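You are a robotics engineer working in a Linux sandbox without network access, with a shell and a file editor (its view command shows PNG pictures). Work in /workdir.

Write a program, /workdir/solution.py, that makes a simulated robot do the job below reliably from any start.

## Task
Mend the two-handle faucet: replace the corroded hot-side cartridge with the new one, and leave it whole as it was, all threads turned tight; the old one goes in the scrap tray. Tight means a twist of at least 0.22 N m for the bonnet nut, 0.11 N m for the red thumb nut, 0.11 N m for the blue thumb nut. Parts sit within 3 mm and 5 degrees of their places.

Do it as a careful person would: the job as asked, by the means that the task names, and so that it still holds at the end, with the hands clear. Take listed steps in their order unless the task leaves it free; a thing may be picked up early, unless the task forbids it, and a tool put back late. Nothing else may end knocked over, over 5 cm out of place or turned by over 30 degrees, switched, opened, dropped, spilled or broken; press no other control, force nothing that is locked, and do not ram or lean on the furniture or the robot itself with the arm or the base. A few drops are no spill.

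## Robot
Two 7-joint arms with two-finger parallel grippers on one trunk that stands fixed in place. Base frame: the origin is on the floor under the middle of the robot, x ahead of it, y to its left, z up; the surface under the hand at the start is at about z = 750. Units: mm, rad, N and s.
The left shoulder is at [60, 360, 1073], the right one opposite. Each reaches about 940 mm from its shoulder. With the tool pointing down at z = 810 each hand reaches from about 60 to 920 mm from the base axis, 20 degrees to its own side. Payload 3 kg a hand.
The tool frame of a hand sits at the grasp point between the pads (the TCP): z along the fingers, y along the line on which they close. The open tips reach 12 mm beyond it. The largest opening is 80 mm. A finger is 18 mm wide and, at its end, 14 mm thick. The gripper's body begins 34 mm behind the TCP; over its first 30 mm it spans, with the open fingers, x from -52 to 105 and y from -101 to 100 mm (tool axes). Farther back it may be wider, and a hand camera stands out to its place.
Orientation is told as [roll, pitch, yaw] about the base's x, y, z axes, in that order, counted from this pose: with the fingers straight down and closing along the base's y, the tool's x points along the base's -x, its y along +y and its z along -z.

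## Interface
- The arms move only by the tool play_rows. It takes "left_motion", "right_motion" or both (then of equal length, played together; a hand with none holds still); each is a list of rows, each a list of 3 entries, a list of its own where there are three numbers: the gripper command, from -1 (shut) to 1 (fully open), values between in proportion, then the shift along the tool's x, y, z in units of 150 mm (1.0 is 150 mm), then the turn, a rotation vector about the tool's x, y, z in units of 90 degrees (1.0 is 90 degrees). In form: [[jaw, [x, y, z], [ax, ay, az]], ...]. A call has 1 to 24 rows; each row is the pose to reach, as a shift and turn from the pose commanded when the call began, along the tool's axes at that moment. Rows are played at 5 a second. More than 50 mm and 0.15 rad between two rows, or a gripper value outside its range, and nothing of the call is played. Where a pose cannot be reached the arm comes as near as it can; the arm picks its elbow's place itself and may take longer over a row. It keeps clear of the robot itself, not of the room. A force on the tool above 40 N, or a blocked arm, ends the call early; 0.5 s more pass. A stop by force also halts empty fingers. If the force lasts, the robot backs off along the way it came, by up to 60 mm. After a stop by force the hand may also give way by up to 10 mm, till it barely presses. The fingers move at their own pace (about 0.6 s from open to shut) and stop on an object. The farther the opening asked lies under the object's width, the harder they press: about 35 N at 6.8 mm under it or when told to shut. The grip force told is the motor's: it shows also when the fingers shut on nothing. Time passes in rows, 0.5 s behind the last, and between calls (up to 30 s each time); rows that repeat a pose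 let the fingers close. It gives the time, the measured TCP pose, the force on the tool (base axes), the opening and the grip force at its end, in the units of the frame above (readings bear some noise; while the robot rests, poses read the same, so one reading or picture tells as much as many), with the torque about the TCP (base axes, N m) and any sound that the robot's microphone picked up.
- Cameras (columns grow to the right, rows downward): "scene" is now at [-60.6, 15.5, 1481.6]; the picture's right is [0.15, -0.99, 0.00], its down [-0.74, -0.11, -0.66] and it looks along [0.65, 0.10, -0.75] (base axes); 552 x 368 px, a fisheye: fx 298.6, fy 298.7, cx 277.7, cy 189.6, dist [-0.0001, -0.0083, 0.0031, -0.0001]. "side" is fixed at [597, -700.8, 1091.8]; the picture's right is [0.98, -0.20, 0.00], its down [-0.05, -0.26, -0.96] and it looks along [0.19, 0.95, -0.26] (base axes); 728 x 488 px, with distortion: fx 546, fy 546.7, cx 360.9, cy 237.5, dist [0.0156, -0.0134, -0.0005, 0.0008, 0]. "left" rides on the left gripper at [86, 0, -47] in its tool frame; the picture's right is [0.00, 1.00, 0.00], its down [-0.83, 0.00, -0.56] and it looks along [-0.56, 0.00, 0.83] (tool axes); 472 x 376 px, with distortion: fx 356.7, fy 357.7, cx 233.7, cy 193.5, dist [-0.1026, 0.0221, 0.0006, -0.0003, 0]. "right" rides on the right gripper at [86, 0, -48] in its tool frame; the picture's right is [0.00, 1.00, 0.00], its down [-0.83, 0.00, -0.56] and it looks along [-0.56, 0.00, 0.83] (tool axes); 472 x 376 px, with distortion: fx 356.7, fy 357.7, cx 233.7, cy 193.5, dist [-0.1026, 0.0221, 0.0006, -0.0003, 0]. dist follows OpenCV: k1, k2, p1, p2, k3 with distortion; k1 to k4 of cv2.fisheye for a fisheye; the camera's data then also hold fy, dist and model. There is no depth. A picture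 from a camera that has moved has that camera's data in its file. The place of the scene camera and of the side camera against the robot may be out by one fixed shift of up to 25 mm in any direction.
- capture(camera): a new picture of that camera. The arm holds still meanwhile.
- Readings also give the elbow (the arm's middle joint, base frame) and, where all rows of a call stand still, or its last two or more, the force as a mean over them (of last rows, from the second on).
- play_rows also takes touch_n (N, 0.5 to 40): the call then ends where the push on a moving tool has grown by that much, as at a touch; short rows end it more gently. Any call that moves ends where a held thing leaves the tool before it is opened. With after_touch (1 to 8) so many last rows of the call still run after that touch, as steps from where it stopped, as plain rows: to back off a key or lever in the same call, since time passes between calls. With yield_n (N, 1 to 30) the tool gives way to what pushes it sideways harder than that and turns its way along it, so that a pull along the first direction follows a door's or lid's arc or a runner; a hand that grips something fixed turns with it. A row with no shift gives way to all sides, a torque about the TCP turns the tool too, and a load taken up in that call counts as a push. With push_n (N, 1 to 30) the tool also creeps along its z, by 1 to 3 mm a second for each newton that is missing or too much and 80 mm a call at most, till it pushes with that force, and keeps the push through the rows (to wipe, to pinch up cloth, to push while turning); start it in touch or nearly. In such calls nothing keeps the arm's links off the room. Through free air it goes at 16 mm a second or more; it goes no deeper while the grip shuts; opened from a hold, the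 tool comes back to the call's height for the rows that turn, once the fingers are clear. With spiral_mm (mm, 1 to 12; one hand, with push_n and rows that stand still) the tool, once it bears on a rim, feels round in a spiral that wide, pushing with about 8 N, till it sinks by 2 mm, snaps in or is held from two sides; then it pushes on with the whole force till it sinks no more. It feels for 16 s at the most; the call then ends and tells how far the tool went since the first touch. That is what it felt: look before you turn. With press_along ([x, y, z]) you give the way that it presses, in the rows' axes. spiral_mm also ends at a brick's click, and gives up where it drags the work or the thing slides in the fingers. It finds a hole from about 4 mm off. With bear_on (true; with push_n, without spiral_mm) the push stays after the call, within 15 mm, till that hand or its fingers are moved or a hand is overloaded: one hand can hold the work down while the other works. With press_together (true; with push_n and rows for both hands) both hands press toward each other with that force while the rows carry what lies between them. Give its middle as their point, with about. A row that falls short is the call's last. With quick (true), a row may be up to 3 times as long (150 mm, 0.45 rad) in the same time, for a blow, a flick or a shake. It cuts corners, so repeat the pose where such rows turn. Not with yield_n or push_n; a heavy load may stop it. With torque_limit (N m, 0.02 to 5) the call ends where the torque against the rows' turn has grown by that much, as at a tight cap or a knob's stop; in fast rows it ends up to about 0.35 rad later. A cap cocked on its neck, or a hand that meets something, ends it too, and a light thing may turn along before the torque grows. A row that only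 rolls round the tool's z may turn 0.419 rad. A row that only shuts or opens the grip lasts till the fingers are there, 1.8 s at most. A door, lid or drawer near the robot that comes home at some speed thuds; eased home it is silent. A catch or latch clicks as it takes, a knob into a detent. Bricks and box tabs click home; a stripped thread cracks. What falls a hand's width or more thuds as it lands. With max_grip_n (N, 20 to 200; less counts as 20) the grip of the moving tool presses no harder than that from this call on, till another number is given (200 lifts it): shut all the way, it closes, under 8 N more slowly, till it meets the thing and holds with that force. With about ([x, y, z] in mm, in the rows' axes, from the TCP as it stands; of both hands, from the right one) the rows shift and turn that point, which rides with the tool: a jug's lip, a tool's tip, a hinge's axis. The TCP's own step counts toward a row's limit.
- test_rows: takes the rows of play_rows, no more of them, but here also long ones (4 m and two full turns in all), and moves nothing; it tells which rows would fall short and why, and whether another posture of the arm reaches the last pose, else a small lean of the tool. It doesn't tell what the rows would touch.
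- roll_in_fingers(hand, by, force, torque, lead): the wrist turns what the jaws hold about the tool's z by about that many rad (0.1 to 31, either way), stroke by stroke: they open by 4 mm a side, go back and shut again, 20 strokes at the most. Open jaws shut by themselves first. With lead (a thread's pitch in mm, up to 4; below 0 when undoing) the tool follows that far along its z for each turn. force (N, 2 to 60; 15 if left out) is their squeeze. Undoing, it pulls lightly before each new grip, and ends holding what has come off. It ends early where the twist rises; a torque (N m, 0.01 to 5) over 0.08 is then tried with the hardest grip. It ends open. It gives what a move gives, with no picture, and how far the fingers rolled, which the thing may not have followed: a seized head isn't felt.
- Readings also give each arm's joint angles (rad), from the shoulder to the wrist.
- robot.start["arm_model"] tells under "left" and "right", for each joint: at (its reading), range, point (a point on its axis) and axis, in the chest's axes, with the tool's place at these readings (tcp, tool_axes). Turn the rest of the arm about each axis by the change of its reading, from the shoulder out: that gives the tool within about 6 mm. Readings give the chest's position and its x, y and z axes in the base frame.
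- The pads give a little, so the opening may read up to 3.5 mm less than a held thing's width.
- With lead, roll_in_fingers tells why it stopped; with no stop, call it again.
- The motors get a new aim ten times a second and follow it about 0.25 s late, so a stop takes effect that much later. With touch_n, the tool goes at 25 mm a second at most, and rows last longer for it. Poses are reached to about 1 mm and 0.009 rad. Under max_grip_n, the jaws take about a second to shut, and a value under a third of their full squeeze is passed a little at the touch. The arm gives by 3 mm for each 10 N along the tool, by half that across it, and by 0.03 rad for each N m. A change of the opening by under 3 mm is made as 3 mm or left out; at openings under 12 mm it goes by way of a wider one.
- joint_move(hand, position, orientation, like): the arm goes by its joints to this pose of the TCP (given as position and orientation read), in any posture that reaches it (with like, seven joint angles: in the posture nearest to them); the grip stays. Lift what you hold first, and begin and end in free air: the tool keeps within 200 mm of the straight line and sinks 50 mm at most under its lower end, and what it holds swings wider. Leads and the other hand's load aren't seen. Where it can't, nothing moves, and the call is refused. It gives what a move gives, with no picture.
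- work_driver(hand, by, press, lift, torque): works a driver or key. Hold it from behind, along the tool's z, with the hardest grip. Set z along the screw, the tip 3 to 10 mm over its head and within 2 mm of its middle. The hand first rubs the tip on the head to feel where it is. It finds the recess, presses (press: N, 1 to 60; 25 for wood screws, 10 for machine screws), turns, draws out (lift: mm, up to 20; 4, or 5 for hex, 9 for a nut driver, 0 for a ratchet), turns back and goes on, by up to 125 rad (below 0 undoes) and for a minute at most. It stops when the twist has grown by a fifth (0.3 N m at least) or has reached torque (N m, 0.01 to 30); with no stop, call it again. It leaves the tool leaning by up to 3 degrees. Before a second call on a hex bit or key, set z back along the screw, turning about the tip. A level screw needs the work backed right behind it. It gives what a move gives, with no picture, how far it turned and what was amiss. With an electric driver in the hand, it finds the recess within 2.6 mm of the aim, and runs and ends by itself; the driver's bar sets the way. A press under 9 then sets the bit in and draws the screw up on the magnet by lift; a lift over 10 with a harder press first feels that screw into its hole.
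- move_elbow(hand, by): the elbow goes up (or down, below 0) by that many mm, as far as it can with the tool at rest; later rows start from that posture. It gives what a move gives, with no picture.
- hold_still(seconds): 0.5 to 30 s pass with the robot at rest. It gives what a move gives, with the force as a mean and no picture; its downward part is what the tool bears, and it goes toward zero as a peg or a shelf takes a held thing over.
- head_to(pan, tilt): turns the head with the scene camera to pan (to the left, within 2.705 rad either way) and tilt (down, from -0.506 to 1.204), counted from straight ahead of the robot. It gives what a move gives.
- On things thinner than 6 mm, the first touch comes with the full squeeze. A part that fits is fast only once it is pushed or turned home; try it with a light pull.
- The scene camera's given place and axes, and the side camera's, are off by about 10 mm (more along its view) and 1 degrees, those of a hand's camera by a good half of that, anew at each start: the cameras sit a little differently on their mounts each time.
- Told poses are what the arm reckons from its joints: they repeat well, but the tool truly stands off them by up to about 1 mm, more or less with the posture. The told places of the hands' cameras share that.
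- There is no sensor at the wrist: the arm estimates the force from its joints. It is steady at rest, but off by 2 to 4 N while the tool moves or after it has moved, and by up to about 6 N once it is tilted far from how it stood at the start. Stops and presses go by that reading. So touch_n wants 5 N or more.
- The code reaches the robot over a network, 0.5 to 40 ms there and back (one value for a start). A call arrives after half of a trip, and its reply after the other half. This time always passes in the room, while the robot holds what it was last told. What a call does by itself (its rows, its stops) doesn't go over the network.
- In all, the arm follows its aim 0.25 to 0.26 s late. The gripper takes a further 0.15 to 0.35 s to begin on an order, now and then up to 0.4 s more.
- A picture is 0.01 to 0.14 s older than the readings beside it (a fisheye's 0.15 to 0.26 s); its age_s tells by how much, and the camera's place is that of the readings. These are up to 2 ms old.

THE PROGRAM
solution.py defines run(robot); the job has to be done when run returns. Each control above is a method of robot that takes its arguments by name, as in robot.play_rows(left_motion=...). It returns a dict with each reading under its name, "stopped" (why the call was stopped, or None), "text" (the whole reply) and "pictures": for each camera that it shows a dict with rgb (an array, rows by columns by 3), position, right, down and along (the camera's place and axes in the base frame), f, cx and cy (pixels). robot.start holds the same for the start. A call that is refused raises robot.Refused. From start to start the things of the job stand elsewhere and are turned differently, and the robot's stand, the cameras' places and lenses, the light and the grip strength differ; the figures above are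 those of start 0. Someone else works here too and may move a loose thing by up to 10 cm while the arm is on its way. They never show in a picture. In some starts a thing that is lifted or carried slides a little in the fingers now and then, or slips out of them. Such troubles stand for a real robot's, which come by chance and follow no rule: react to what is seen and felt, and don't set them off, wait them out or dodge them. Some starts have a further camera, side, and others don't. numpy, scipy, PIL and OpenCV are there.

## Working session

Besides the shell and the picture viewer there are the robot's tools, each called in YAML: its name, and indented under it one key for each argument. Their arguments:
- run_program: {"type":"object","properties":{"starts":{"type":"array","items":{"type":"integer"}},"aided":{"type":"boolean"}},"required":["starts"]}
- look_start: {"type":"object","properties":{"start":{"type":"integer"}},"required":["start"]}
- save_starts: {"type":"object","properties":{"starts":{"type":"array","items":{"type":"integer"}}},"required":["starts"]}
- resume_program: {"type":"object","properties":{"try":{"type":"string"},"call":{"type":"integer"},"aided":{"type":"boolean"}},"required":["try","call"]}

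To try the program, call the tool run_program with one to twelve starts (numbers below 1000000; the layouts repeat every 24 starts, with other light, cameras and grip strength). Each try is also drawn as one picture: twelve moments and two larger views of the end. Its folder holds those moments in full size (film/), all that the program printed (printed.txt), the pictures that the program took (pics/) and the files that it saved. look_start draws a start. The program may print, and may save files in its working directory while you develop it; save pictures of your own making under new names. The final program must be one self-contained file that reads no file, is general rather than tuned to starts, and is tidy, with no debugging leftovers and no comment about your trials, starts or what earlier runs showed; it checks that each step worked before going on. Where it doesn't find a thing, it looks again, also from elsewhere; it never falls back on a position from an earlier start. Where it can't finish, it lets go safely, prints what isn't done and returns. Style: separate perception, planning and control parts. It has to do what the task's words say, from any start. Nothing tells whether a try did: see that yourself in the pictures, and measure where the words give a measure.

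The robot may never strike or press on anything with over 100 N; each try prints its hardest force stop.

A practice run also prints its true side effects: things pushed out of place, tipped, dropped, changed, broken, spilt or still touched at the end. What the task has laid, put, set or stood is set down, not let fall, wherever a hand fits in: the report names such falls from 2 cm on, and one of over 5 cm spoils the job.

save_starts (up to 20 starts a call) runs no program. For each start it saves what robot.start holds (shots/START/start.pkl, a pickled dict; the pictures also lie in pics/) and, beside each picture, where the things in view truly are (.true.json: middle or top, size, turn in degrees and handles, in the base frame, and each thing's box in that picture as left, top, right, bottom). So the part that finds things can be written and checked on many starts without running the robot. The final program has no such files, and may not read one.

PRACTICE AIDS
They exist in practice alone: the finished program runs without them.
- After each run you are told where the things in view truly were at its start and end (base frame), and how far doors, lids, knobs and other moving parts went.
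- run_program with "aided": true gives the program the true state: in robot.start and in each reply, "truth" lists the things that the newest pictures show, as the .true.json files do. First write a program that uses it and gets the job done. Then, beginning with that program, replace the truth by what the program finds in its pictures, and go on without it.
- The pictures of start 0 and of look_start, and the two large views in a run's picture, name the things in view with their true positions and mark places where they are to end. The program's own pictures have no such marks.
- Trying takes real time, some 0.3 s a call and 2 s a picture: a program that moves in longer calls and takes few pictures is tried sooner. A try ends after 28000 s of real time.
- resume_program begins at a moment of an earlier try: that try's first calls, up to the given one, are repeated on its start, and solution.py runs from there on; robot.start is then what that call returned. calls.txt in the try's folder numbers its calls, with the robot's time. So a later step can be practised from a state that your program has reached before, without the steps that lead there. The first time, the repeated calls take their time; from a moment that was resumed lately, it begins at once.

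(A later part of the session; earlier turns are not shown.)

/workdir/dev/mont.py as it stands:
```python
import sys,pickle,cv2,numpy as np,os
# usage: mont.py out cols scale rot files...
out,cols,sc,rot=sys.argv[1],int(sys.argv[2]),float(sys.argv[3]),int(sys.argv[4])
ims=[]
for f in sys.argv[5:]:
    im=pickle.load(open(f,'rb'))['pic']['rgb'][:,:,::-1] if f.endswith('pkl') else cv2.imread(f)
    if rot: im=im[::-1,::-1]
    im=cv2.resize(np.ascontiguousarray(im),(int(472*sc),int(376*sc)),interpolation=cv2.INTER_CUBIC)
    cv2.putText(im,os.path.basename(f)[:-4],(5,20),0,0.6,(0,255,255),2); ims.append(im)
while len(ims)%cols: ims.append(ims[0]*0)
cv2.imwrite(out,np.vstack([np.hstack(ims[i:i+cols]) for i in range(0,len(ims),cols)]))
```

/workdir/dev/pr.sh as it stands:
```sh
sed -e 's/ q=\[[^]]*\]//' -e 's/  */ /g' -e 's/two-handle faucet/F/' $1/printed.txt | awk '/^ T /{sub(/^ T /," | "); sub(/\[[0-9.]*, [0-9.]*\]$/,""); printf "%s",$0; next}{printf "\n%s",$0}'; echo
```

resume_program:
  try: "007_start0"
  call: 207
  aided: true

```text
start 0: the program ran to its end; ended at 381 s after 113 calls; force stops 0; side effects: none; picture: runs/008_start0/film.png
truly, at the start (base frame, mm): two-handle faucet middle [730.0, 60.0, 816.0], turned -90.0 degrees; new cartridge middle [773.0, 296.0, 790.0], turned -3.0 degrees; trim cover middle [773.0, 162.0, 818.0], turned -90.0 degrees; faucet handle middle [773.0, 162.0, 852.0], turned -90.0 degrees; trim cover middle [773.0, -42.0, 818.0], turned -90.0 degrees; faucet handle middle [773.0, -42.0, 852.0], turned -90.0 degrees; red thumb nut middle [773.0, 162.0, 874.0], turned -90.0 degrees; blue thumb nut middle [773.0, -42.0, 874.0], turned -90.0 degrees; scrap tray inside top [740.0, -180.0, 754.0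], turned -90.0 degrees; spares dish middle [773.0, 296.0, 757.0], turned -93.0 degrees; scrap tray middle [740.0, -180.0, 761.0], turned -90.0 degrees
truly, at the end (base frame, mm): two-handle faucet middle [730.0, 61.0, 816.0], turned -90.0 degrees; new cartridge middle [772.0, 162.0, 838.0], turned -4.0 degrees; trim cover middle [641.0, 240.0, 766.0], turned -89.0 degrees; faucet handle middle [620.0, 370.0, 763.0], turned -90.0 degrees; trim cover middle [773.0, -41.0, 818.0], turned -90.0 degrees; faucet handle middle [773.0, -41.0, 852.0], turned -90.0 degrees; bonnet nut middle [640.0, 440.0, 759.0], turned -15.0 degrees; red thumb nut middle [620.0, 301.0, 758.0], turned 103.0 degrees; blue thumb nut middle [773.0, -41.0, 874.0], turned -90.0 degrees; corroded hot-side cartridge middle [729.0, -190.0, 790.0], turned -91.0 degrees; scrap tray inside top [740.0, -180.0, 754.0], turned -90.0 degrees; spares dish middle [773.0, 296.0, 757.0], turned -93.0 degrees; scrap tray middle [740.0, -180.0, 761.0], turned -90.0 degrees
truly, parts that move: brown carton back bottom flap turns from 90 (shut) to 0 (open) degrees: 0 at the start, 0 to 0 on the way, 0 at the end; brown carton front bottom flap turns from 90 (shut) to 0 (open) degrees: 0 at the start, 0 to 0 on the way, 0 at the end; brown carton left bottom flap turns from 90 (shut) to 0 (open) degrees: 0 at the start, 0 to 0 on the way, 0 at the end
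.5 F=[ 3.6 -0.7  3.6] M=[0.08 0.16 0.08] q=[-0.42  1.31  1.2   1.27 -1.22  1.33 -0.84]
     T two-handle faucet [730.0, 61.0, 816.0] yaw -90.0 tilt 0 [750.0, 881.0]
     T new cartridge [772.0, 162.0, 839.0] yaw -4.0 tilt 1 [802.0, 875.0]
[push] t=344.5 rt=975 p=[772.1 161.9 849.9] dp=[-0.3 -0.2  2.9] dR=[-0.06 -0.17 -0.  ] gap=11.3 gf=35.3 F=[ 3.1 -0.3  6.9] M=[0.11 0.16 0.08] q=[-0.42  1.31  1.2   1.27 -1.22  1.33 -0.84]
     T two-handle faucet [730.0, 61.0, 816.0] yaw -90.0 tilt 0 [750.0, 881.0]
     T new cartridge [772.0, 162.0, 838.0] yaw -4.0 tilt 1 [802.0, 875.0]
[push] t=345.2 rt=977 p=[772.1 161.8 849.9] dp=[-0.3 -0.3  4.4] dR=[-0.06 -0.17 -0.  ] gap=11.3 gf=35.1 F=[2.3 0.1 8.7] M=[0.06 0.2  0.08] q=[-0.42  1.31  1.2   1.27 -1.22  1.33 -0.84]
     T two-handle faucet [730.0, 61.0, 816.0] yaw -90.0 tilt 0 [750.0, 881.0]
     T new cartridge [772.0, 162.0, 838.0] yaw -4.0 tilt 1 [802.0, 875.0]
[push] t=345.9 rt=979 p=[772.2 161.8 849.8] dp=[-0.2 -0.3  5.8] dR=[-0.06 -0.17 -0.  ] gap=11.3 gf=34.8 F=[ 1.6  0.6 12.3] M=[0.08 0.24 0.07] q=[-0.42  1.31  1.2   1.27 -1.22  1.33 -0.84]
     T two-handle faucet [730.0, 61.0, 816.0] yaw -90.0 tilt 0 [750.0, 881.0]
     T new cartridge [772.0, 162.0, 838.0] yaw -4.0 tilt 1 [802.0, 875.0]
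     T new cartridge [772.0, 162.0, 838.0] yaw -4.0 tilt 0 [802.0, 875.0]
     T corroded hot-side cartridge [599.0, -80.0, 786.0] yaw -91.0 tilt 0 [750.0, 823.0]
[grip] t=354.8 rt=996 p=[599.7 -80.5 797.2] dp=[ 0.2 -0.5 -0.3] dR=[ 0.17 -0.23  0.17] gap=11.3 gf=34.9 F=[-0.2 -0.7  1.8] M=[ 0.11 -0.05  0.03] q=[ 0.35  0.61  0.12  1.98 -0.12  0.56  0.55]
[put] t=361.7 rt=1012 p=[ 730.  -190.3  801. ] dp=[0. 0. 0.] dR=[0. 0. 0.] gap=11.3 gf=34.9 F=[ 0.  -0.2  2.5] M=[0.03 0.01 0.03] q=[ 0.18  0.79  0.07  1.61 -0.08  0.74  0.29] stopped in row 1 (right hand): the force on the tool changed by as much as was asked; the commanded pose now lies on the row's line, as far along as t
     T corroded hot-side cartridge [729.0, -190.0, 790.0] yaw -91.0 tilt 0 [754.0, 827.0]
     T bonnet nut [640.0, 440.0, 759.0] yaw -15.0 tilt 0 [750.0, 768.0]
[grip nut] t=377.2 rt=1038 p=[652.2 403.5 892.4] dp=[ 0.  -0.1  0. ] dR=[0. 0. 0.] gap=0.0 gf=17.6 F=[1.3 0.8 0.9] M=[-0.03  0.14 -0.16] q=[-1.27  1.72  1.7   1.96 -1.65  1.71 -3.65]
     T bonnet nut [640.0, 440.0, 759.0] yaw -15.0 tilt 0 [750.0, 768.0]
     T new cartridge [772.0, 162.0, 838.0] yaw -4.0 tilt 0 [802.0, 875.0]
     T bonnet nut [640.0, 440.0, 759.0] yaw -15.0 tilt 0 [750.0, 768.0]
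```

```bash
cd /workdir; R=runs/008_start0; tail -3 runs/007_start0/calls.txt; tail -2 $R/calls.txt; python3 dev/mont.py pics/a.png 4 1 1 $R/put_bonnet.pkl $R/d[0-3].pkl $R/put_corr.pkl $R/d[4-9].pkl $R/e0.pkl $R/f[0-2].pkl;  sh dev/pr.sh $R | sed -e 's/ | F \[730.0, 6[01].0, 816.0\] yaw -90.0 tilt 0//' -e 's/ dR=\[[^]]*\]//' -e 's/ rt=[0-9]*//' -e 's/stopped in row[^|]*/STOP/' | head -12
```

```text
205 276.0 s play_rows
206 278.1 s play_rows
207 278.1 s capture
319 380.7 s play_rows
320 380.7 s capture

[put] t=285.0 p=[640.3 443. 765.2] dp=[0. 0. 0.] gap=34.5 gf=17.7 F=[-2.2 0.1 1. ] M=[ 0.18 -0.23 0.13] STOP| bonnet nut [640.0, 440.0, 759.0] yaw -15.0 tilt 0  | corroded hot-side cartridge [773.0, 162.0, 838.0] yaw -90.0 tilt 0  | corroded hot-side cartridge [773.0, 162.0, 838.0] yaw -90.0 tilt 0 
[grip] t=300.2 p=[772.8 161.6 849.9] dp=[ 0.1 -0.6 -0.2] gap=11.3 gf=34.9 F=[-0.4 -0.1 2.1] M=[-0.1 -0.07 0.03] | corroded hot-side cartridge [773.0, 162.0, 839.0] yaw -90.0 tilt 0 
[pull] t=300.9 p=[772.8 161.7 851.1] dp=[ 0.1 -0.5 -0.5] gap=11.3 gf=35.0 F=[-0.5 0.3 0.8] M=[-0.16 -0.07 -0.02]  | corroded hot-side cartridge [773.0, 162.0, 840.0] yaw -90.0 tilt 0 
[pull] t=301.7 p=[772.7 161.6 853.1] dp=[-0. -0.6 0. ] gap=11.3 gf=34.9 F=[ 0.3 -0.9 1.4] M=[-0.01 -0.06 -0.14]  | corroded hot-side cartridge [773.0, 162.0, 842.0] yaw -90.0 tilt 0 
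[pull] t=302.4 p=[772.5 161.6 854.2] dp=[-0.2 -0.6 -0.4] gap=11.3 gf=34.1 F=[-0.1 -0.2 1.4] M=[ 0.05 -0.07 -0.14]  | corroded hot-side cartridge [773.0, 162.0, 843.0] yaw -90.0 tilt 0 
[pull] t=303.1 p=[772.5 161.9 856.4] dp=[-0.2 -0.3 0.3] gap=11.3 gf=35.4 F=[1.9 0.6 0.9] M=[-0.13 0.13 -0.18]  | corroded hot-side cartridge [773.0, 162.0, 845.0] yaw -90.0 tilt 0 
[pull] t=303.8 p=[772.6 161.9 856.8] dp=[-0.1 -0.3 -0.8] gap=11.3 gf=34.9 F=[ 2.4 1.4 -0.6] M=[-0.2 0.12 -0.08]  | corroded hot-side cartridge [773.0, 162.0, 846.0] yaw -90.0 tilt 0 
[up] t=305.5 p=[772.8 161.1 887.4] dp=[ 0.1 -1.1 -0.2] gap=11.3 gf=35.2 F=[ 0.8 -0.3 -1.2] M=[ 0.04 0.17 -0.09]  | corroded hot-side cartridge [773.0, 162.0, 876.0] yaw -90.0 tilt 0 
[put] t=315.0 p=[600. -79.9 798. ] dp=[0. 0. 0.] gap=11.3 gf=34.8 F=[0.7 1.5 3.1] M=[-0.16 0.02 0.08] STOP| corroded hot-side cartridge [599.0, -80.0, 786.0] yaw -91.0 tilt 0  | corroded hot-side cartridge [599.0, -80.0, 786.0] yaw -91.0 tilt 0  | new cartridge [773.0, 296.0, 790.0] yaw -3.0 tilt 0 
[grip new] t=332.6 p=[772.4 295.7 802. ] dp=[-2.1 0.4 -0.8] gap=11.3 gf=34.8 F=[-1. 0.9 0.9] M=[-0.04 -0.07 -0.03] | new cartridge [772.0, 296.0, 791.0] yaw -3.0 tilt 0 
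[pull] t=333.3 p=[772.3 295.8 802.8] dp=[-2.2 0.5 -1.5] gap=11.3 gf=34.8 F=[-0.3 -0.3 0.1] M=[ 0.03 0.02 -0.01] | new cartridge [772.0, 296.0, 791.0] yaw -3.0 tilt 0  | spares dish [773.0, 296.0, 757.0] yaw -93.0 tilt 0 
```

View /workdir/pics/a.png

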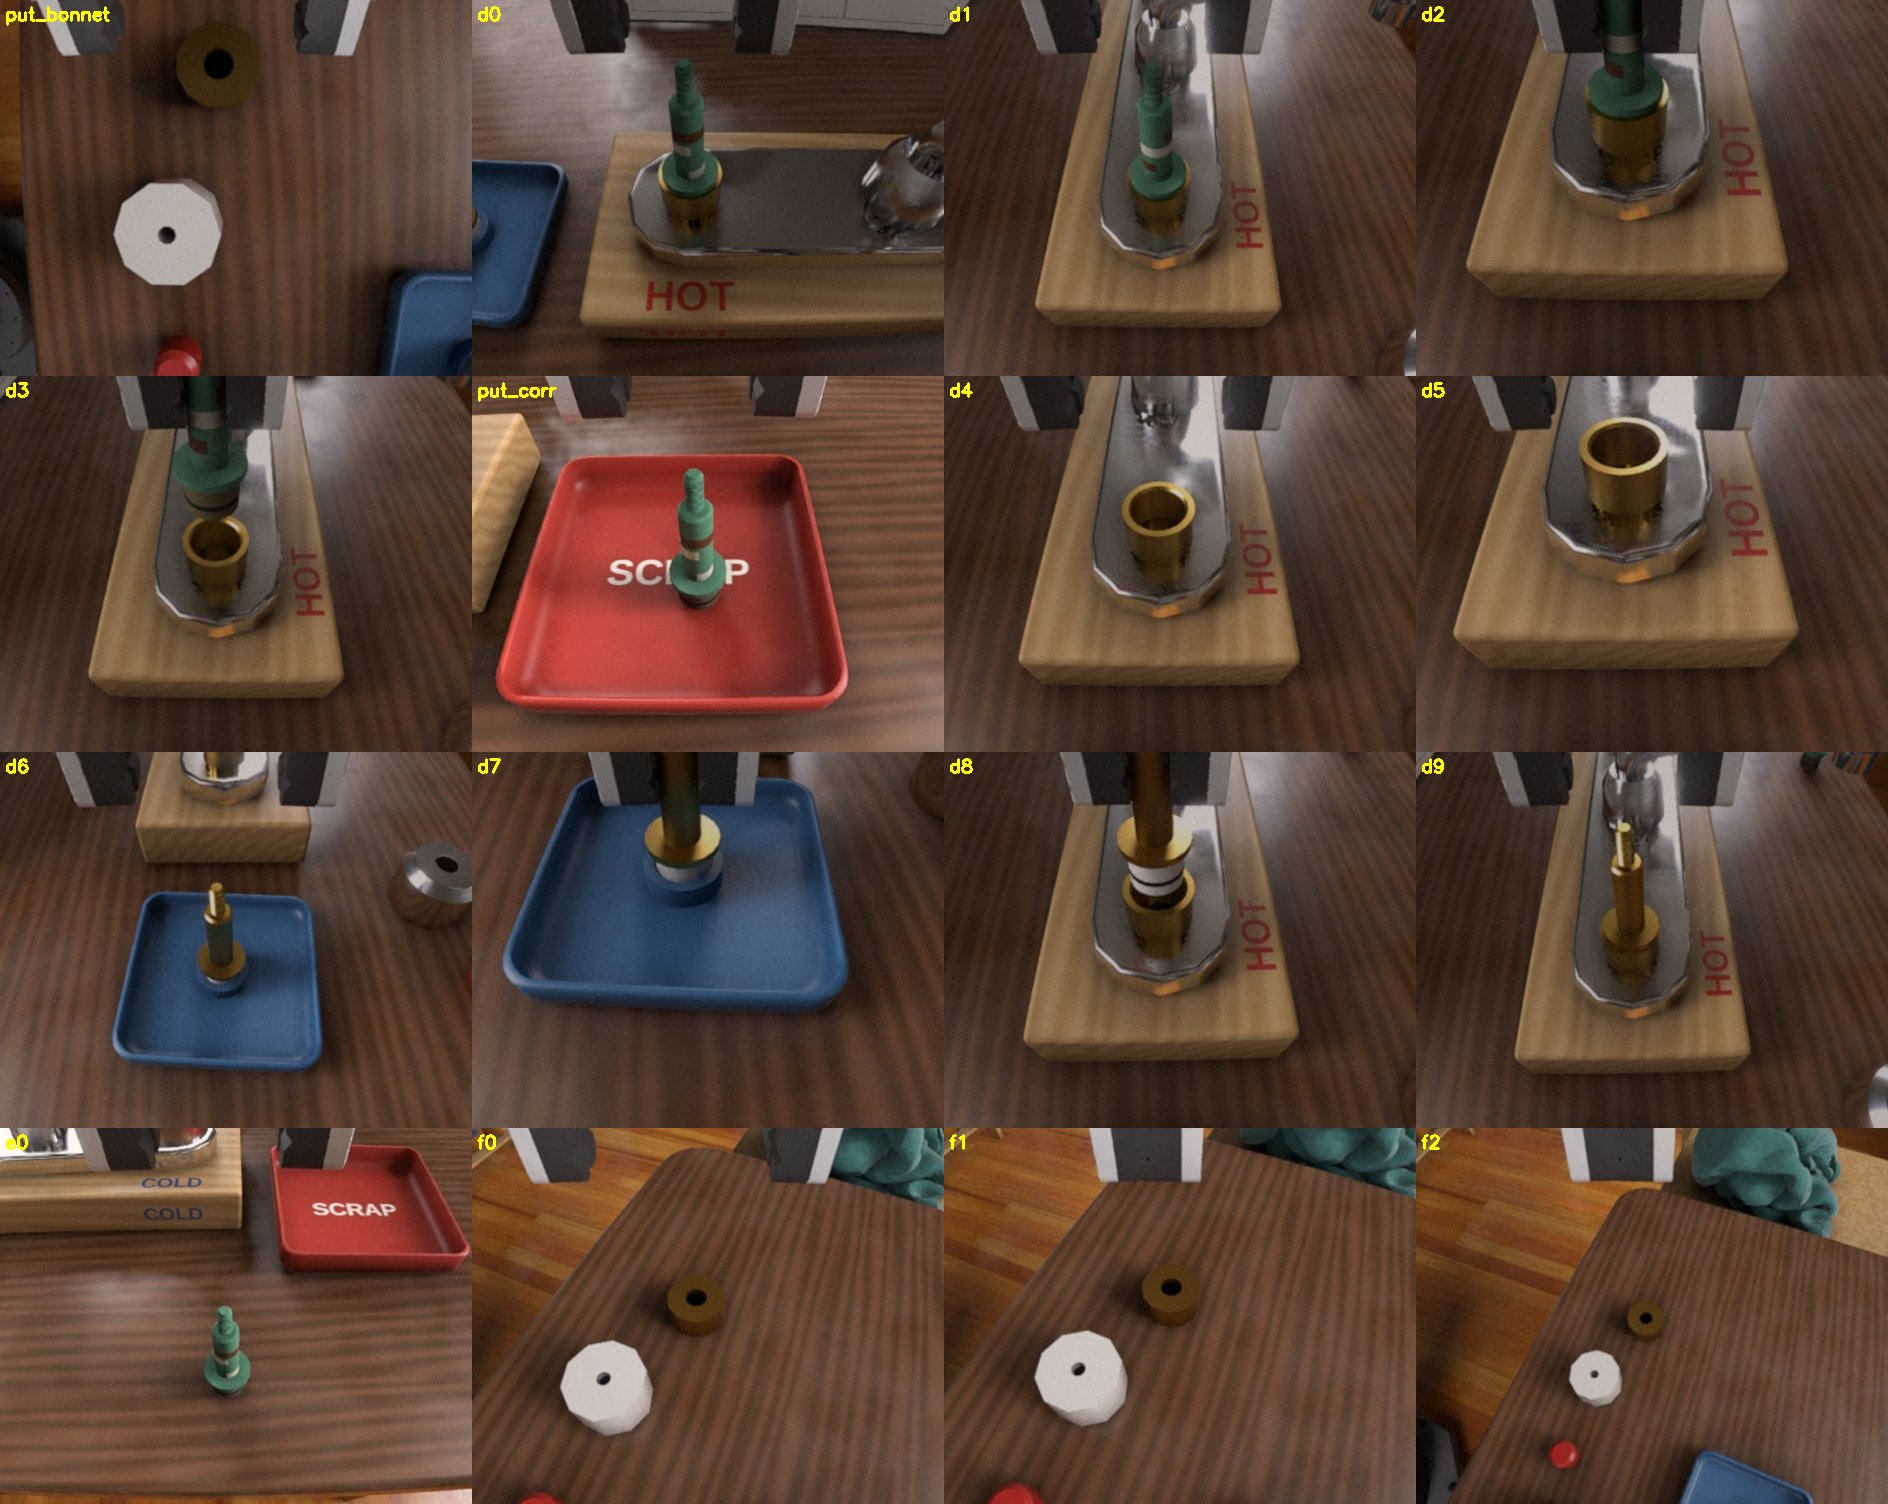

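```bash
cd /workdir; ls; ls runs; cat dev/base.py; cat dev/e5.py; cat dev/e6.py
```

```text
dev
pics
runs
shots
solution.py
start0
tab.py
003_start0
004_start0
005_start0
006_start0
006_start1
006_start2
006_start3
007_start0
007_start1
007_start2
007_start3
008_start0
import numpy as np, cv2, pickle, os, time
from scipy.spatial.transform import Rotation as Rot
np.set_printoptions(precision=2,suppress=True,linewidth=200)
R0=np.diag([-1.,1.,-1.]); T0=time.time()
def rot_of(rpy): return Rot.from_euler('xyz',rpy).as_matrix()@R0
def rpy_of(R): return Rot.from_matrix(R@R0.T).as_euler('xyz')
def down(yaw=0,pitch=0,roll=0):
    return Rot.from_euler('z',yaw).as_matrix()@Rot.from_euler('xy',[roll,pitch]).as_matrix()@R0
def lean(phi,th): return down(np.radians(phi),np.radians(th))
class Arm:
    def __init__(s,robot,side):
        s.robot=robot; s.side=side; s.take(robot.start); s.sync()
        s.jaw=min(1,s.gap/40-1) if abs(s.last[side+'_finger_force'])<3 else -1.0
    def sync(s): s.cp,s.cR=s.p.copy(),s.R.copy()
    def take(s,r):
        s.last=r; h=s.side
        s.p=np.array(r[h+'_position'],float); s.R=rot_of(r[h+'_orientation']); s.gap=r[h+'_finger_gap']
        s.F=np.array(r[h+'_ft_force']); s.M=np.array(r[h+'_moment']); s.q=np.array(r[h+'_joint angles'])
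        return r
    def show(s,tag=''):
        r=s.last
        ex=[l[:150] for l in r['text'].split('\n') if not l.startswith(('left_','right_','chest','head','clock','left joints','right joints','stops so far'))]
        print(f"[{tag}] t={r['clock']} rt={time.time()-T0:.0f} p={s.p} dp={s.p-s.cp} dR={Rot.from_matrix(s.R@s.cR.T).as_rotvec()*57.3} gap={s.gap} gf={r[s.side+'_finger_force']} F={s.F} M={s.M} q={s.q}",*ex)
    def path(s,poses,**k):
        """poses: (p,R,jaw)"""
        while poses:
            part,poses=poses[:24],poses[24:]
            rows=[[float(j),list(s.cR.T@(p-s.cp)/150),list(Rot.from_matrix(s.cR.T@R).as_rotvec()/(np.pi/2))] for p,R,j in part]
            r=s.take(s.robot.play_rows(**{s.side+'_motion':rows},**k))
            s.jaw=part[-1][2]
            if r['stopped'] or 'out of reach' in r['text']:
                s.sync(); return r
            s.cp,s.cR=np.array(part[-1][0],float),part[-1][1]
            if 'push_n' in k or 'yield_n' in k: s.sync()
        return r
    def line(s,p,R,step=40,rstep=0.14,p0=None,Ra=None):
        p0=s.cp if p0 is None else p0; Ra=s.cR if Ra is None else Ra
        d=p-p0; w=Rot.from_matrix(Ra.T@R).as_rotvec()
        n=max(1,int(np.ceil(max(np.linalg.norm(d)/step,np.linalg.norm(w)/rstep))))
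        return [(p0+d*i/n,Ra@Rot.from_rotvec(w*i/n).as_matrix(),s.jaw) for i in range(1,n+1)]
    def move(s,p=None,R=None,step=40,rstep=0.14,jaw=None,hold=0,**k):
        p=s.cp if p is None else np.array(p,float); R=s.cR if R is None else R
        if jaw is not None: s.jaw=jaw
        P=s.line(p,R,step,rstep)
        return s.path(P+P[-1:]*hold,**k)
    def goto(s,p,R=None,**k):
        p=np.array(p,float); R=s.cR if R is None else R
        s.move(p,R,**k); s.fix(p,R)
    def fix(s,p,R,n=2):
        for _ in range(n):
            e=p-s.p; w=Rot.from_matrix(R@s.R.T)
            if np.linalg.norm(e)<0.4 and w.magnitude()<0.005: break
            s.move(s.cp+e,w.as_matrix()@s.cR)
    def grip(s,width,**k):
        s.jaw=float(np.clip(width/40-1,-1,1))
        return s.path([(s.cp,s.cR,s.jaw)],**k)
    def jm(s,p,R,**k):
        s.take(s.robot.joint_move(hand=s.side,position=list(map(float,p)),orientation=list(rpy_of(R)),**k)); s.sync()
def tr(r,*names):
    for t in r.get('truth') or []:
        if any(t['name'].startswith(n) for n in names) and abs(t.get('centre',[0,0,0])[1]+42)>3: print('     T',t['name'],t.get('centre'),'yaw',t['yaw'],'tilt',t.get('tilt'),t.get('foot_top_z'))
def look(A,name,*names,cam=None):
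    r=A.robot.capture(camera=cam or A.side)
    pic=r['pictures'][cam or A.side]
    pickle.dump(dict(pic=pic,p=A.p,R=A.R,gap=A.gap,truth=r.get('truth')),open(name+'.pkl','wb'))
    tr(r,*names)
def which(robot):
    p=robot.start['left_position']
    tab={0:(540.2,257.8),1:(611.7,297.5),2:(517.9,199.0),3:(531.7,186.5),4:(499.3,225.8),6:(498.3,190.3),7:(523.7,179.8),9:(520.1,221.1),10:(574.6,215.1)}
    return min(tab,key=lambda k:np.hypot(tab[k][0]-p[0],tab[k][1]-p[1]))
def gp(c,h,phi,th,g):
    R=lean(phi,th); return np.array([c[0],c[1],h])-g*R[:,2],R
def arc(c,h0,h1,f0,f1,th,g,jaw,dmax=8.4):
    n=max(1,int(np.ceil(abs(f1-f0)/dmax)))
    return [(*gp(c,h0+(h1-h0)*i/n,f0+(f1-f0)*i/n,th,g),jaw) for i in range(1,n+1)]
def J(w): return w/40-1
def thumb_off(L,c):
    f0,f1=-190,80
    L.move([*c,950],down(0),jaw=J(34))
    L.move([*c,950],lean(-95,0),rstep=0.41);L.move([*c,950],lean(f0,0),rstep=0.41)
    h=880
    L.goto([*c,h],step=25); L.show('at'); look(L,'t0','red')
    for k in range(7):
        L.grip(0,max_grip_n=20); L.show('grip')
        if k==0:
            for d in (3,6,9,15,25):
                L.path(arc(c,h,h,f0+d-1,f0+d,0,0,-1)); L.show(f'loosen{d}'); tr(L.last,'red')
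            L.path(arc(c,h,h+.75,f0+25,f1,0,0,-1,23))
        else: L.path(arc(c,h,h+.75,f0,f1,0,0,-1,23))
        h+=.75; L.show('turned'); tr(L.last,'red','two')
        z0=L.p[2]; L.move(L.cp+[0,0,2.5]); L.show('pull'); tr(L.last,'red','two')
        if L.p[2]-z0>1.7: break
        L.move(L.cp-[0,0,2.5]); L.grip(34); L.path(arc(c,h,h,f1,f0,0,0,J(34),23))
    L.move([*c,915],step=10); L.show('up'); L.move(R=down(0),rstep=.41)
def put(L,xy,h,phi,th,g,w,name):
    p,R=gp(xy,h+8,phi,th,g)
    L.move([p[0],p[1],L.cp[2]],R); L.goto(p,R,step=30)
    L.move(L.cp-[0,0,14],touch_n=5); L.show('put'); L.grip(w); L.move(L.cp+[0,0,60],step=30); look(L,'put_'+name,name)
def main(L,var):
    c=np.array([773,162.])
    thumb_off(L,c)
    L.move([620,300,915]); put(L,(620,300),764,0,0,0,40,'red')
    L.move([620,300,915],jaw=1); L.move([*c,915]); L.goto([*c,860],step=20); L.grip(0); L.show('handle')
    L.move([*c,905],step=12); L.move([620,370,905]); put(L,(620,370),771,0,0,0,70,'faucet h')
    L.move([620,370,920],jaw=J(70)); L.move([*c,920],lean(90,0)); L.move(*gp(c,900,90,40,4)); look(L,'c0','trim')
    L.goto(*gp(c,824,90,40,4),step=15); L.show('cover'); look(L,'c1','trim'); L.grip(0); L.show('cover')
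    L.move(L.cp+[0,0,85],step=10); L.show('up'); look(L,'c2','trim')
    L.move(*gp((640,240),909,90,40,4)); put(L,(640,240),772,90,40,4,70,'trim')
    L.move(L.cp+[0,0,70],jaw=J(46)); L.move(*gp(c,900,90,40,4)); look(L,'n0','bonnet')
    L.move(*gp(c,860,90,40,4)); look(L,'n1','bonnet')
    f0,f1,h=(85,145,819) if var==0 else (90,150,819)
    L.goto(*gp(c,h,f0,40,4),step=15); L.show('nut'); look(L,'n2','bonnet')
    kw={} if var==0 else dict(yield_n=4)
    for k in range(26):
        L.grip(0); L.show('grip')
        if k==0:
            for d in (3,6,9,15):
                L.path(arc(c,h,h,f0+d-1,f0+d,40,4,-1)); L.show(f'loosen{d}'); tr(L.last,'bonnet')
            L.path(arc(c,h,h+.25,f0+15,f1,40,4,-1),**kw)
        else: L.path(arc(c,h,h+.25,f0,f1,40,4,-1),**kw)
        h+=.25; L.show(f'turned{k}'); tr(L.last,'bonnet','two')
        if k in(0,6): look(L,f'n3_{k}')
        if k>5:
            z0=L.p[2]; L.move(L.cp+[0,0,2.5]); L.show('pull')
            if L.p[2]-z0>1.9: break
            L.move(L.cp-[0,0,2.5])
        L.grip(46); L.path(arc(c,h,h,f1,f0,40,4,J(46)))
    L.path(arc(c,h+2.5,h+2.5,f1,100,40,4,-1))
    L.move(L.cp+[0,0,80],step=10); L.show('up'); look(L,'n4','bonnet','corr')
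def mass(L):
    c=np.array([773,162.])
    L.move([*c,950],down(0),jaw=J(34)); L.goto([*c,880],step=25); L.grip(0,max_grip_n=40); L.show('grip')
    for i in range(7):
        L.move(L.cp+[0,0,1]); L.show('lift'); tr(L.last,'two')
    L.move(L.cp-[0,0,7],step=2); L.grip(34); L.goto([*c,880]); L.grip(0); L.show('grip')
    for i in range(5):
        L.move(L.cp+[1,0,0]); L.show('push x'); tr(L.last,'two','red')
    L.move(L.cp-[5,0,0],step=1);
    for i in range(5):
        L.move(L.cp+[0,1,0]); L.show('push y'); tr(L.last,'two','red')
def strip(L):
    c=np.array([773,162.])
    L.move([*c,950],down(0),jaw=J(34)); L.goto([*c,880],step=25); look(L,'s0'); L.grip(0,max_grip_n=20); L.show('grip')
    for d in list(range(2,21,2))+list(range(30,100,10)):
        L.path(arc(c,880,880,-d+1,-d,0,0,-1,23)); L.show(f'tight{d}'); tr(L.last,'red','two')
    L.grip(0,max_grip_n=200)
    for d in range(100,190,10):
        L.path(arc(c,880,880,-d+1,-d,0,0,-1,23)); L.show(f'tight{d}'); tr(L.last,'red','two')
def run(robot):
    L=Arm(robot,'left'); k=which(robot)
    if k==0: main(L,0)
    if k==2: main(L,1)
    if k==1: mass(L)
    if k==3: strip(L)
    print(' '*2500)
def put(L,xy,h,phi,th,g,w,name):
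    p,R=gp(xy,h+8,phi,th,g)
    L.move([p[0],p[1],L.cp[2]],R); L.goto(p,R,step=30)
    L.move(L.cp-[0,0,14],touch_n=5); L.show('put'); L.grip(w); L.move(L.cp+[0,0,60],step=30); look(L,'put_'+name,name)
def run(robot):
    L=Arm(robot,'left'); Rr=Arm(robot,'right'); c=np.array([772.7,162.])
    L.move(*gp((640,440),905,90,40,4)); put(L,(640,440),760,90,40,4,50,'bonnet')
    L.move([640,440,930],lean(90,0),jaw=J(30)); L.move([*c,930],lean(0,0),rstep=.14)
    L.goto([*c,895]); look(L,'d0','corr')
    L.goto([*c,895],lean(-90,0),rstep=.4); look(L,'d1','corr')
    L.goto([*c,850],step=15); L.grip(0,max_grip_n=35); L.show('grip'); look(L,'d2','corr')
    for i in range(5):
        L.move(L.cp+[0,0,1.5]); L.show('pull'); tr(L.last,'corr','two')
    L.move(L.cp+[0,0,30],step=5); L.show('up'); look(L,'d3','corr','two')
    L.move([*c,960]); L.move([600,-80,960]); put(L,(600,-80),798,-90,0,0,40,'corr')
    L.move([600,-80,960]); L.move([*c,960]); L.goto([*c,870]); look(L,'d4','corr'); L.goto([*c,840]); look(L,'d5','corr')
    L.move([*c,880]); L.goto([773,296,880]); look(L,'d6','new'); L.goto([773,296,802],step=20); L.grip(0); L.show('grip new'); look(L,'d7','new')
    for i in range(3):
        L.move(L.cp+[0,0,1.5]); L.show('pull'); tr(L.last,'new','spare')
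    L.move([773,296,890],step=15); L.goto([*c,890]); L.goto([*c,872]); look(L,'d8','new')
    L.move([*c,846],touch_n=6); L.show('insert'); tr(L.last,'new','two')
    for i in range(4):
        L.move(L.cp-[0,0,1.5]); L.show('push'); tr(L.last,'new','two')
    L.move(L.p); L.grip(30); L.move([*c,900]); look(L,'d9','new')
    Rr.move([600,-80,900],lean(0,0),jaw=J(30)); look(Rr,'e0','corr'); Rr.goto([600,-80,798],step=20); Rr.grip(0,max_grip_n=35); Rr.show('grip')
    Rr.move([600,-80,850]); Rr.move([600,-190,850]); put(Rr,(730,-190),802,0,0,0,30,'corr'); Rr.move([530,-250,1000])
    L.move([640,440,900],lean(90,0),rstep=.14,jaw=J(50)); L.goto(*gp((640,440),840,90,40,4)); look(L,'f0','bonnet')
    L.goto(*gp((640,440),761,90,40,4),step=20); L.grip(0,max_grip_n=20); L.show('grip nut'); look(L,'f1','bonnet')
    L.move(L.cp+[0,0,140]); L.goto(*gp(c,895,90,40,4)); look(L,'f2','bonnet','new')
```

```bash
cd /workdir; tail -40 runs/008_start0/calls.txt | cut -c1-200; cat dev/mont.py; cat dev/pr.sh; cat dev/kin.py
```

```text
281 343.8 s play_rows
282 344.5 s play_rows
283 345.2 s play_rows
284 345.9 s play_rows
285 346.6 s play_rows
286 347.7 s play_rows
287 348.6 s play_rows
288 348.6 s capture
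289 350.6 s play_rows
290 350.6 s capture
291 352.3 s play_rows
292 353.0 s play_rows
293 353.7 s play_rows
294 354.8 s play_rows
295 355.7 s play_rows
296 356.8 s play_rows
297 358.1 s play_rows
298 359.0 s play_rows
299 359.7 s play_rows
300 360.4 s play_rows
301 361.7 s play_rows
302 362.8 s play_rows
303 363.7 s play_rows
304 363.7 s capture
305 365.6 s play_rows
306 370.3 s play_rows
307 371.0 s play_rows
308 371.7 s play_rows
309 372.4 s play_rows
310 372.4 s capture
311 373.1 s play_rows
312 373.8 s play_rows
313 374.5 s play_rows
314 377.2 s play_rows
315 377.2 s capture
316 378.6 s play_rows
317 379.3 s play_rows
318 380.0 s play_rows
319 380.7 s play_rows
320 380.7 s capture
import sys,pickle,cv2,numpy as np,os
# usage: mont.py out cols scale rot files...
out,cols,sc,rot=sys.argv[1],int(sys.argv[2]),float(sys.argv[3]),int(sys.argv[4])
ims=[]
for f in sys.argv[5:]:
    im=pickle.load(open(f,'rb'))['pic']['rgb'][:,:,::-1] if f.endswith('pkl') else cv2.imread(f)
    if rot: im=im[::-1,::-1]
    im=cv2.resize(np.ascontiguousarray(im),(int(472*sc),int(376*sc)),interpolation=cv2.INTER_CUBIC)
    cv2.putText(im,os.path.basename(f)[:-4],(5,20),0,0.6,(0,255,255),2); ims.append(im)
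while len(ims)%cols: ims.append(ims[0]*0)
cv2.imwrite(out,np.vstack([np.hstack(ims[i:i+cols]) for i in range(0,len(ims),cols)]))
sed -e 's/ q=\[[^]]*\]//' -e 's/  */ /g' -e 's/two-handle faucet/F/' $1/printed.txt | awk '/^ T /{sub(/^ T /," | "); sub(/\[[0-9.]*, [0-9.]*\]$/,""); printf "%s",$0; next}{printf "\n%s",$0}'; echo
import numpy as np,pickle
from scipy.spatial.transform import Rotation as Rot
d=pickle.load(open('/workdir/shots/0/start.pkl','rb'))
class Kin:
    def __init__(s,side):
        m=d['arm_model'][side]; s.at=np.array(m['at']); s.rng=np.array(m['range']); s.pt=np.array(m['point'])+[0,0,1073]; s.ax=np.array(m['axis']); s.ax/=np.linalg.norm(s.ax,axis=1)[:,None]
        s.tcp=np.array(m['tcp'])+[0,0,1073]; s.R=np.array(m['tool_axes']).T
    def fk(s,q):
        R=np.eye(3); t=np.zeros(3); P=[];A=[]
        for i in range(7):
            P.append(R@s.pt[i]+t); A.append(R@s.ax[i])
            Ri=Rot.from_rotvec(s.ax[i]*(q[i]-s.at[i])).as_matrix()
            t=t+R@(s.pt[i]-Ri@s.pt[i]); R=R@Ri
        return R@s.tcp+t,R@s.R,np.array(P),np.array(A)
    def ik(s,p,R,q,it=60,margin=0.03):
        q=np.array(q,float)
        for _ in range(it):
            pp,RR,P,A=s.fk(q)
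            e=np.r_[(p-pp)/300,Rot.from_matrix(R@RR.T).as_rotvec()]
            if np.linalg.norm(e)<1e-4: break
            J=np.vstack([np.cross(A,pp-P).T/300,A.T])
            free=np.ones(7,bool)
            for k in range(3):
                Jf=J*free
                dq=Jf.T@np.linalg.solve(Jf@Jf.T+1e-3*np.eye(6),e)
                bad=((q+dq<s.rng[:,0]+margin)&(dq<0)|(q+dq>s.rng[:,1]-margin)&(dq>0))&free
                if not bad.any(): break
                free&=~bad
            dq*=min(1,0.3/np.abs(dq).max()) if np.abs(dq).max()>0 else 1
            q=np.clip(q+dq,s.rng[:,0]+margin,s.rng[:,1]-margin)
        return q,np.linalg.norm(e)
def tilted(phi,th,up=True):
    u=np.array([np.cos(phi),np.sin(phi),0]); z=-(u*np.sin(th)+np.array([0,0,np.cos(th)]))
    x=-u*np.cos(th)+np.array([0,0,np.sin(th)])
    if not up: x=-x
    return np.c_[x,np.cross(z,x),z]
if __name__=='__main__':
    np.set_printoptions(precision=2,suppress=True,linewidth=150)
    K=Kin('left')
    for y in (62,162,262):
      G=np.array([773,y,820.])
      for th in (45,55):
        for up,q7,phis in ((True,-3.0,range(170,50,-10)),(True,1.5,range(60,171,10)),(False,0,range(170,50,-10))):
            print('y',y,'th',th,'up',up)
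            q=np.array([0.15,0.8,0.1,1.35,-0.1,1.0,q7])
            for ph in phis:
                R=tilted(np.radians(ph),np.radians(th),up)
                q,e=K.ik(G-6*R[:,2],R,q)
                if y==162 and th==45: print('   ',ph,q,round(e,3),K.fk(q)[2][3].round(),K.fk(q)[2][4].round())
                else: print(ph,'ok' if e<2e-3 else '--',end='; ')
            print()
```

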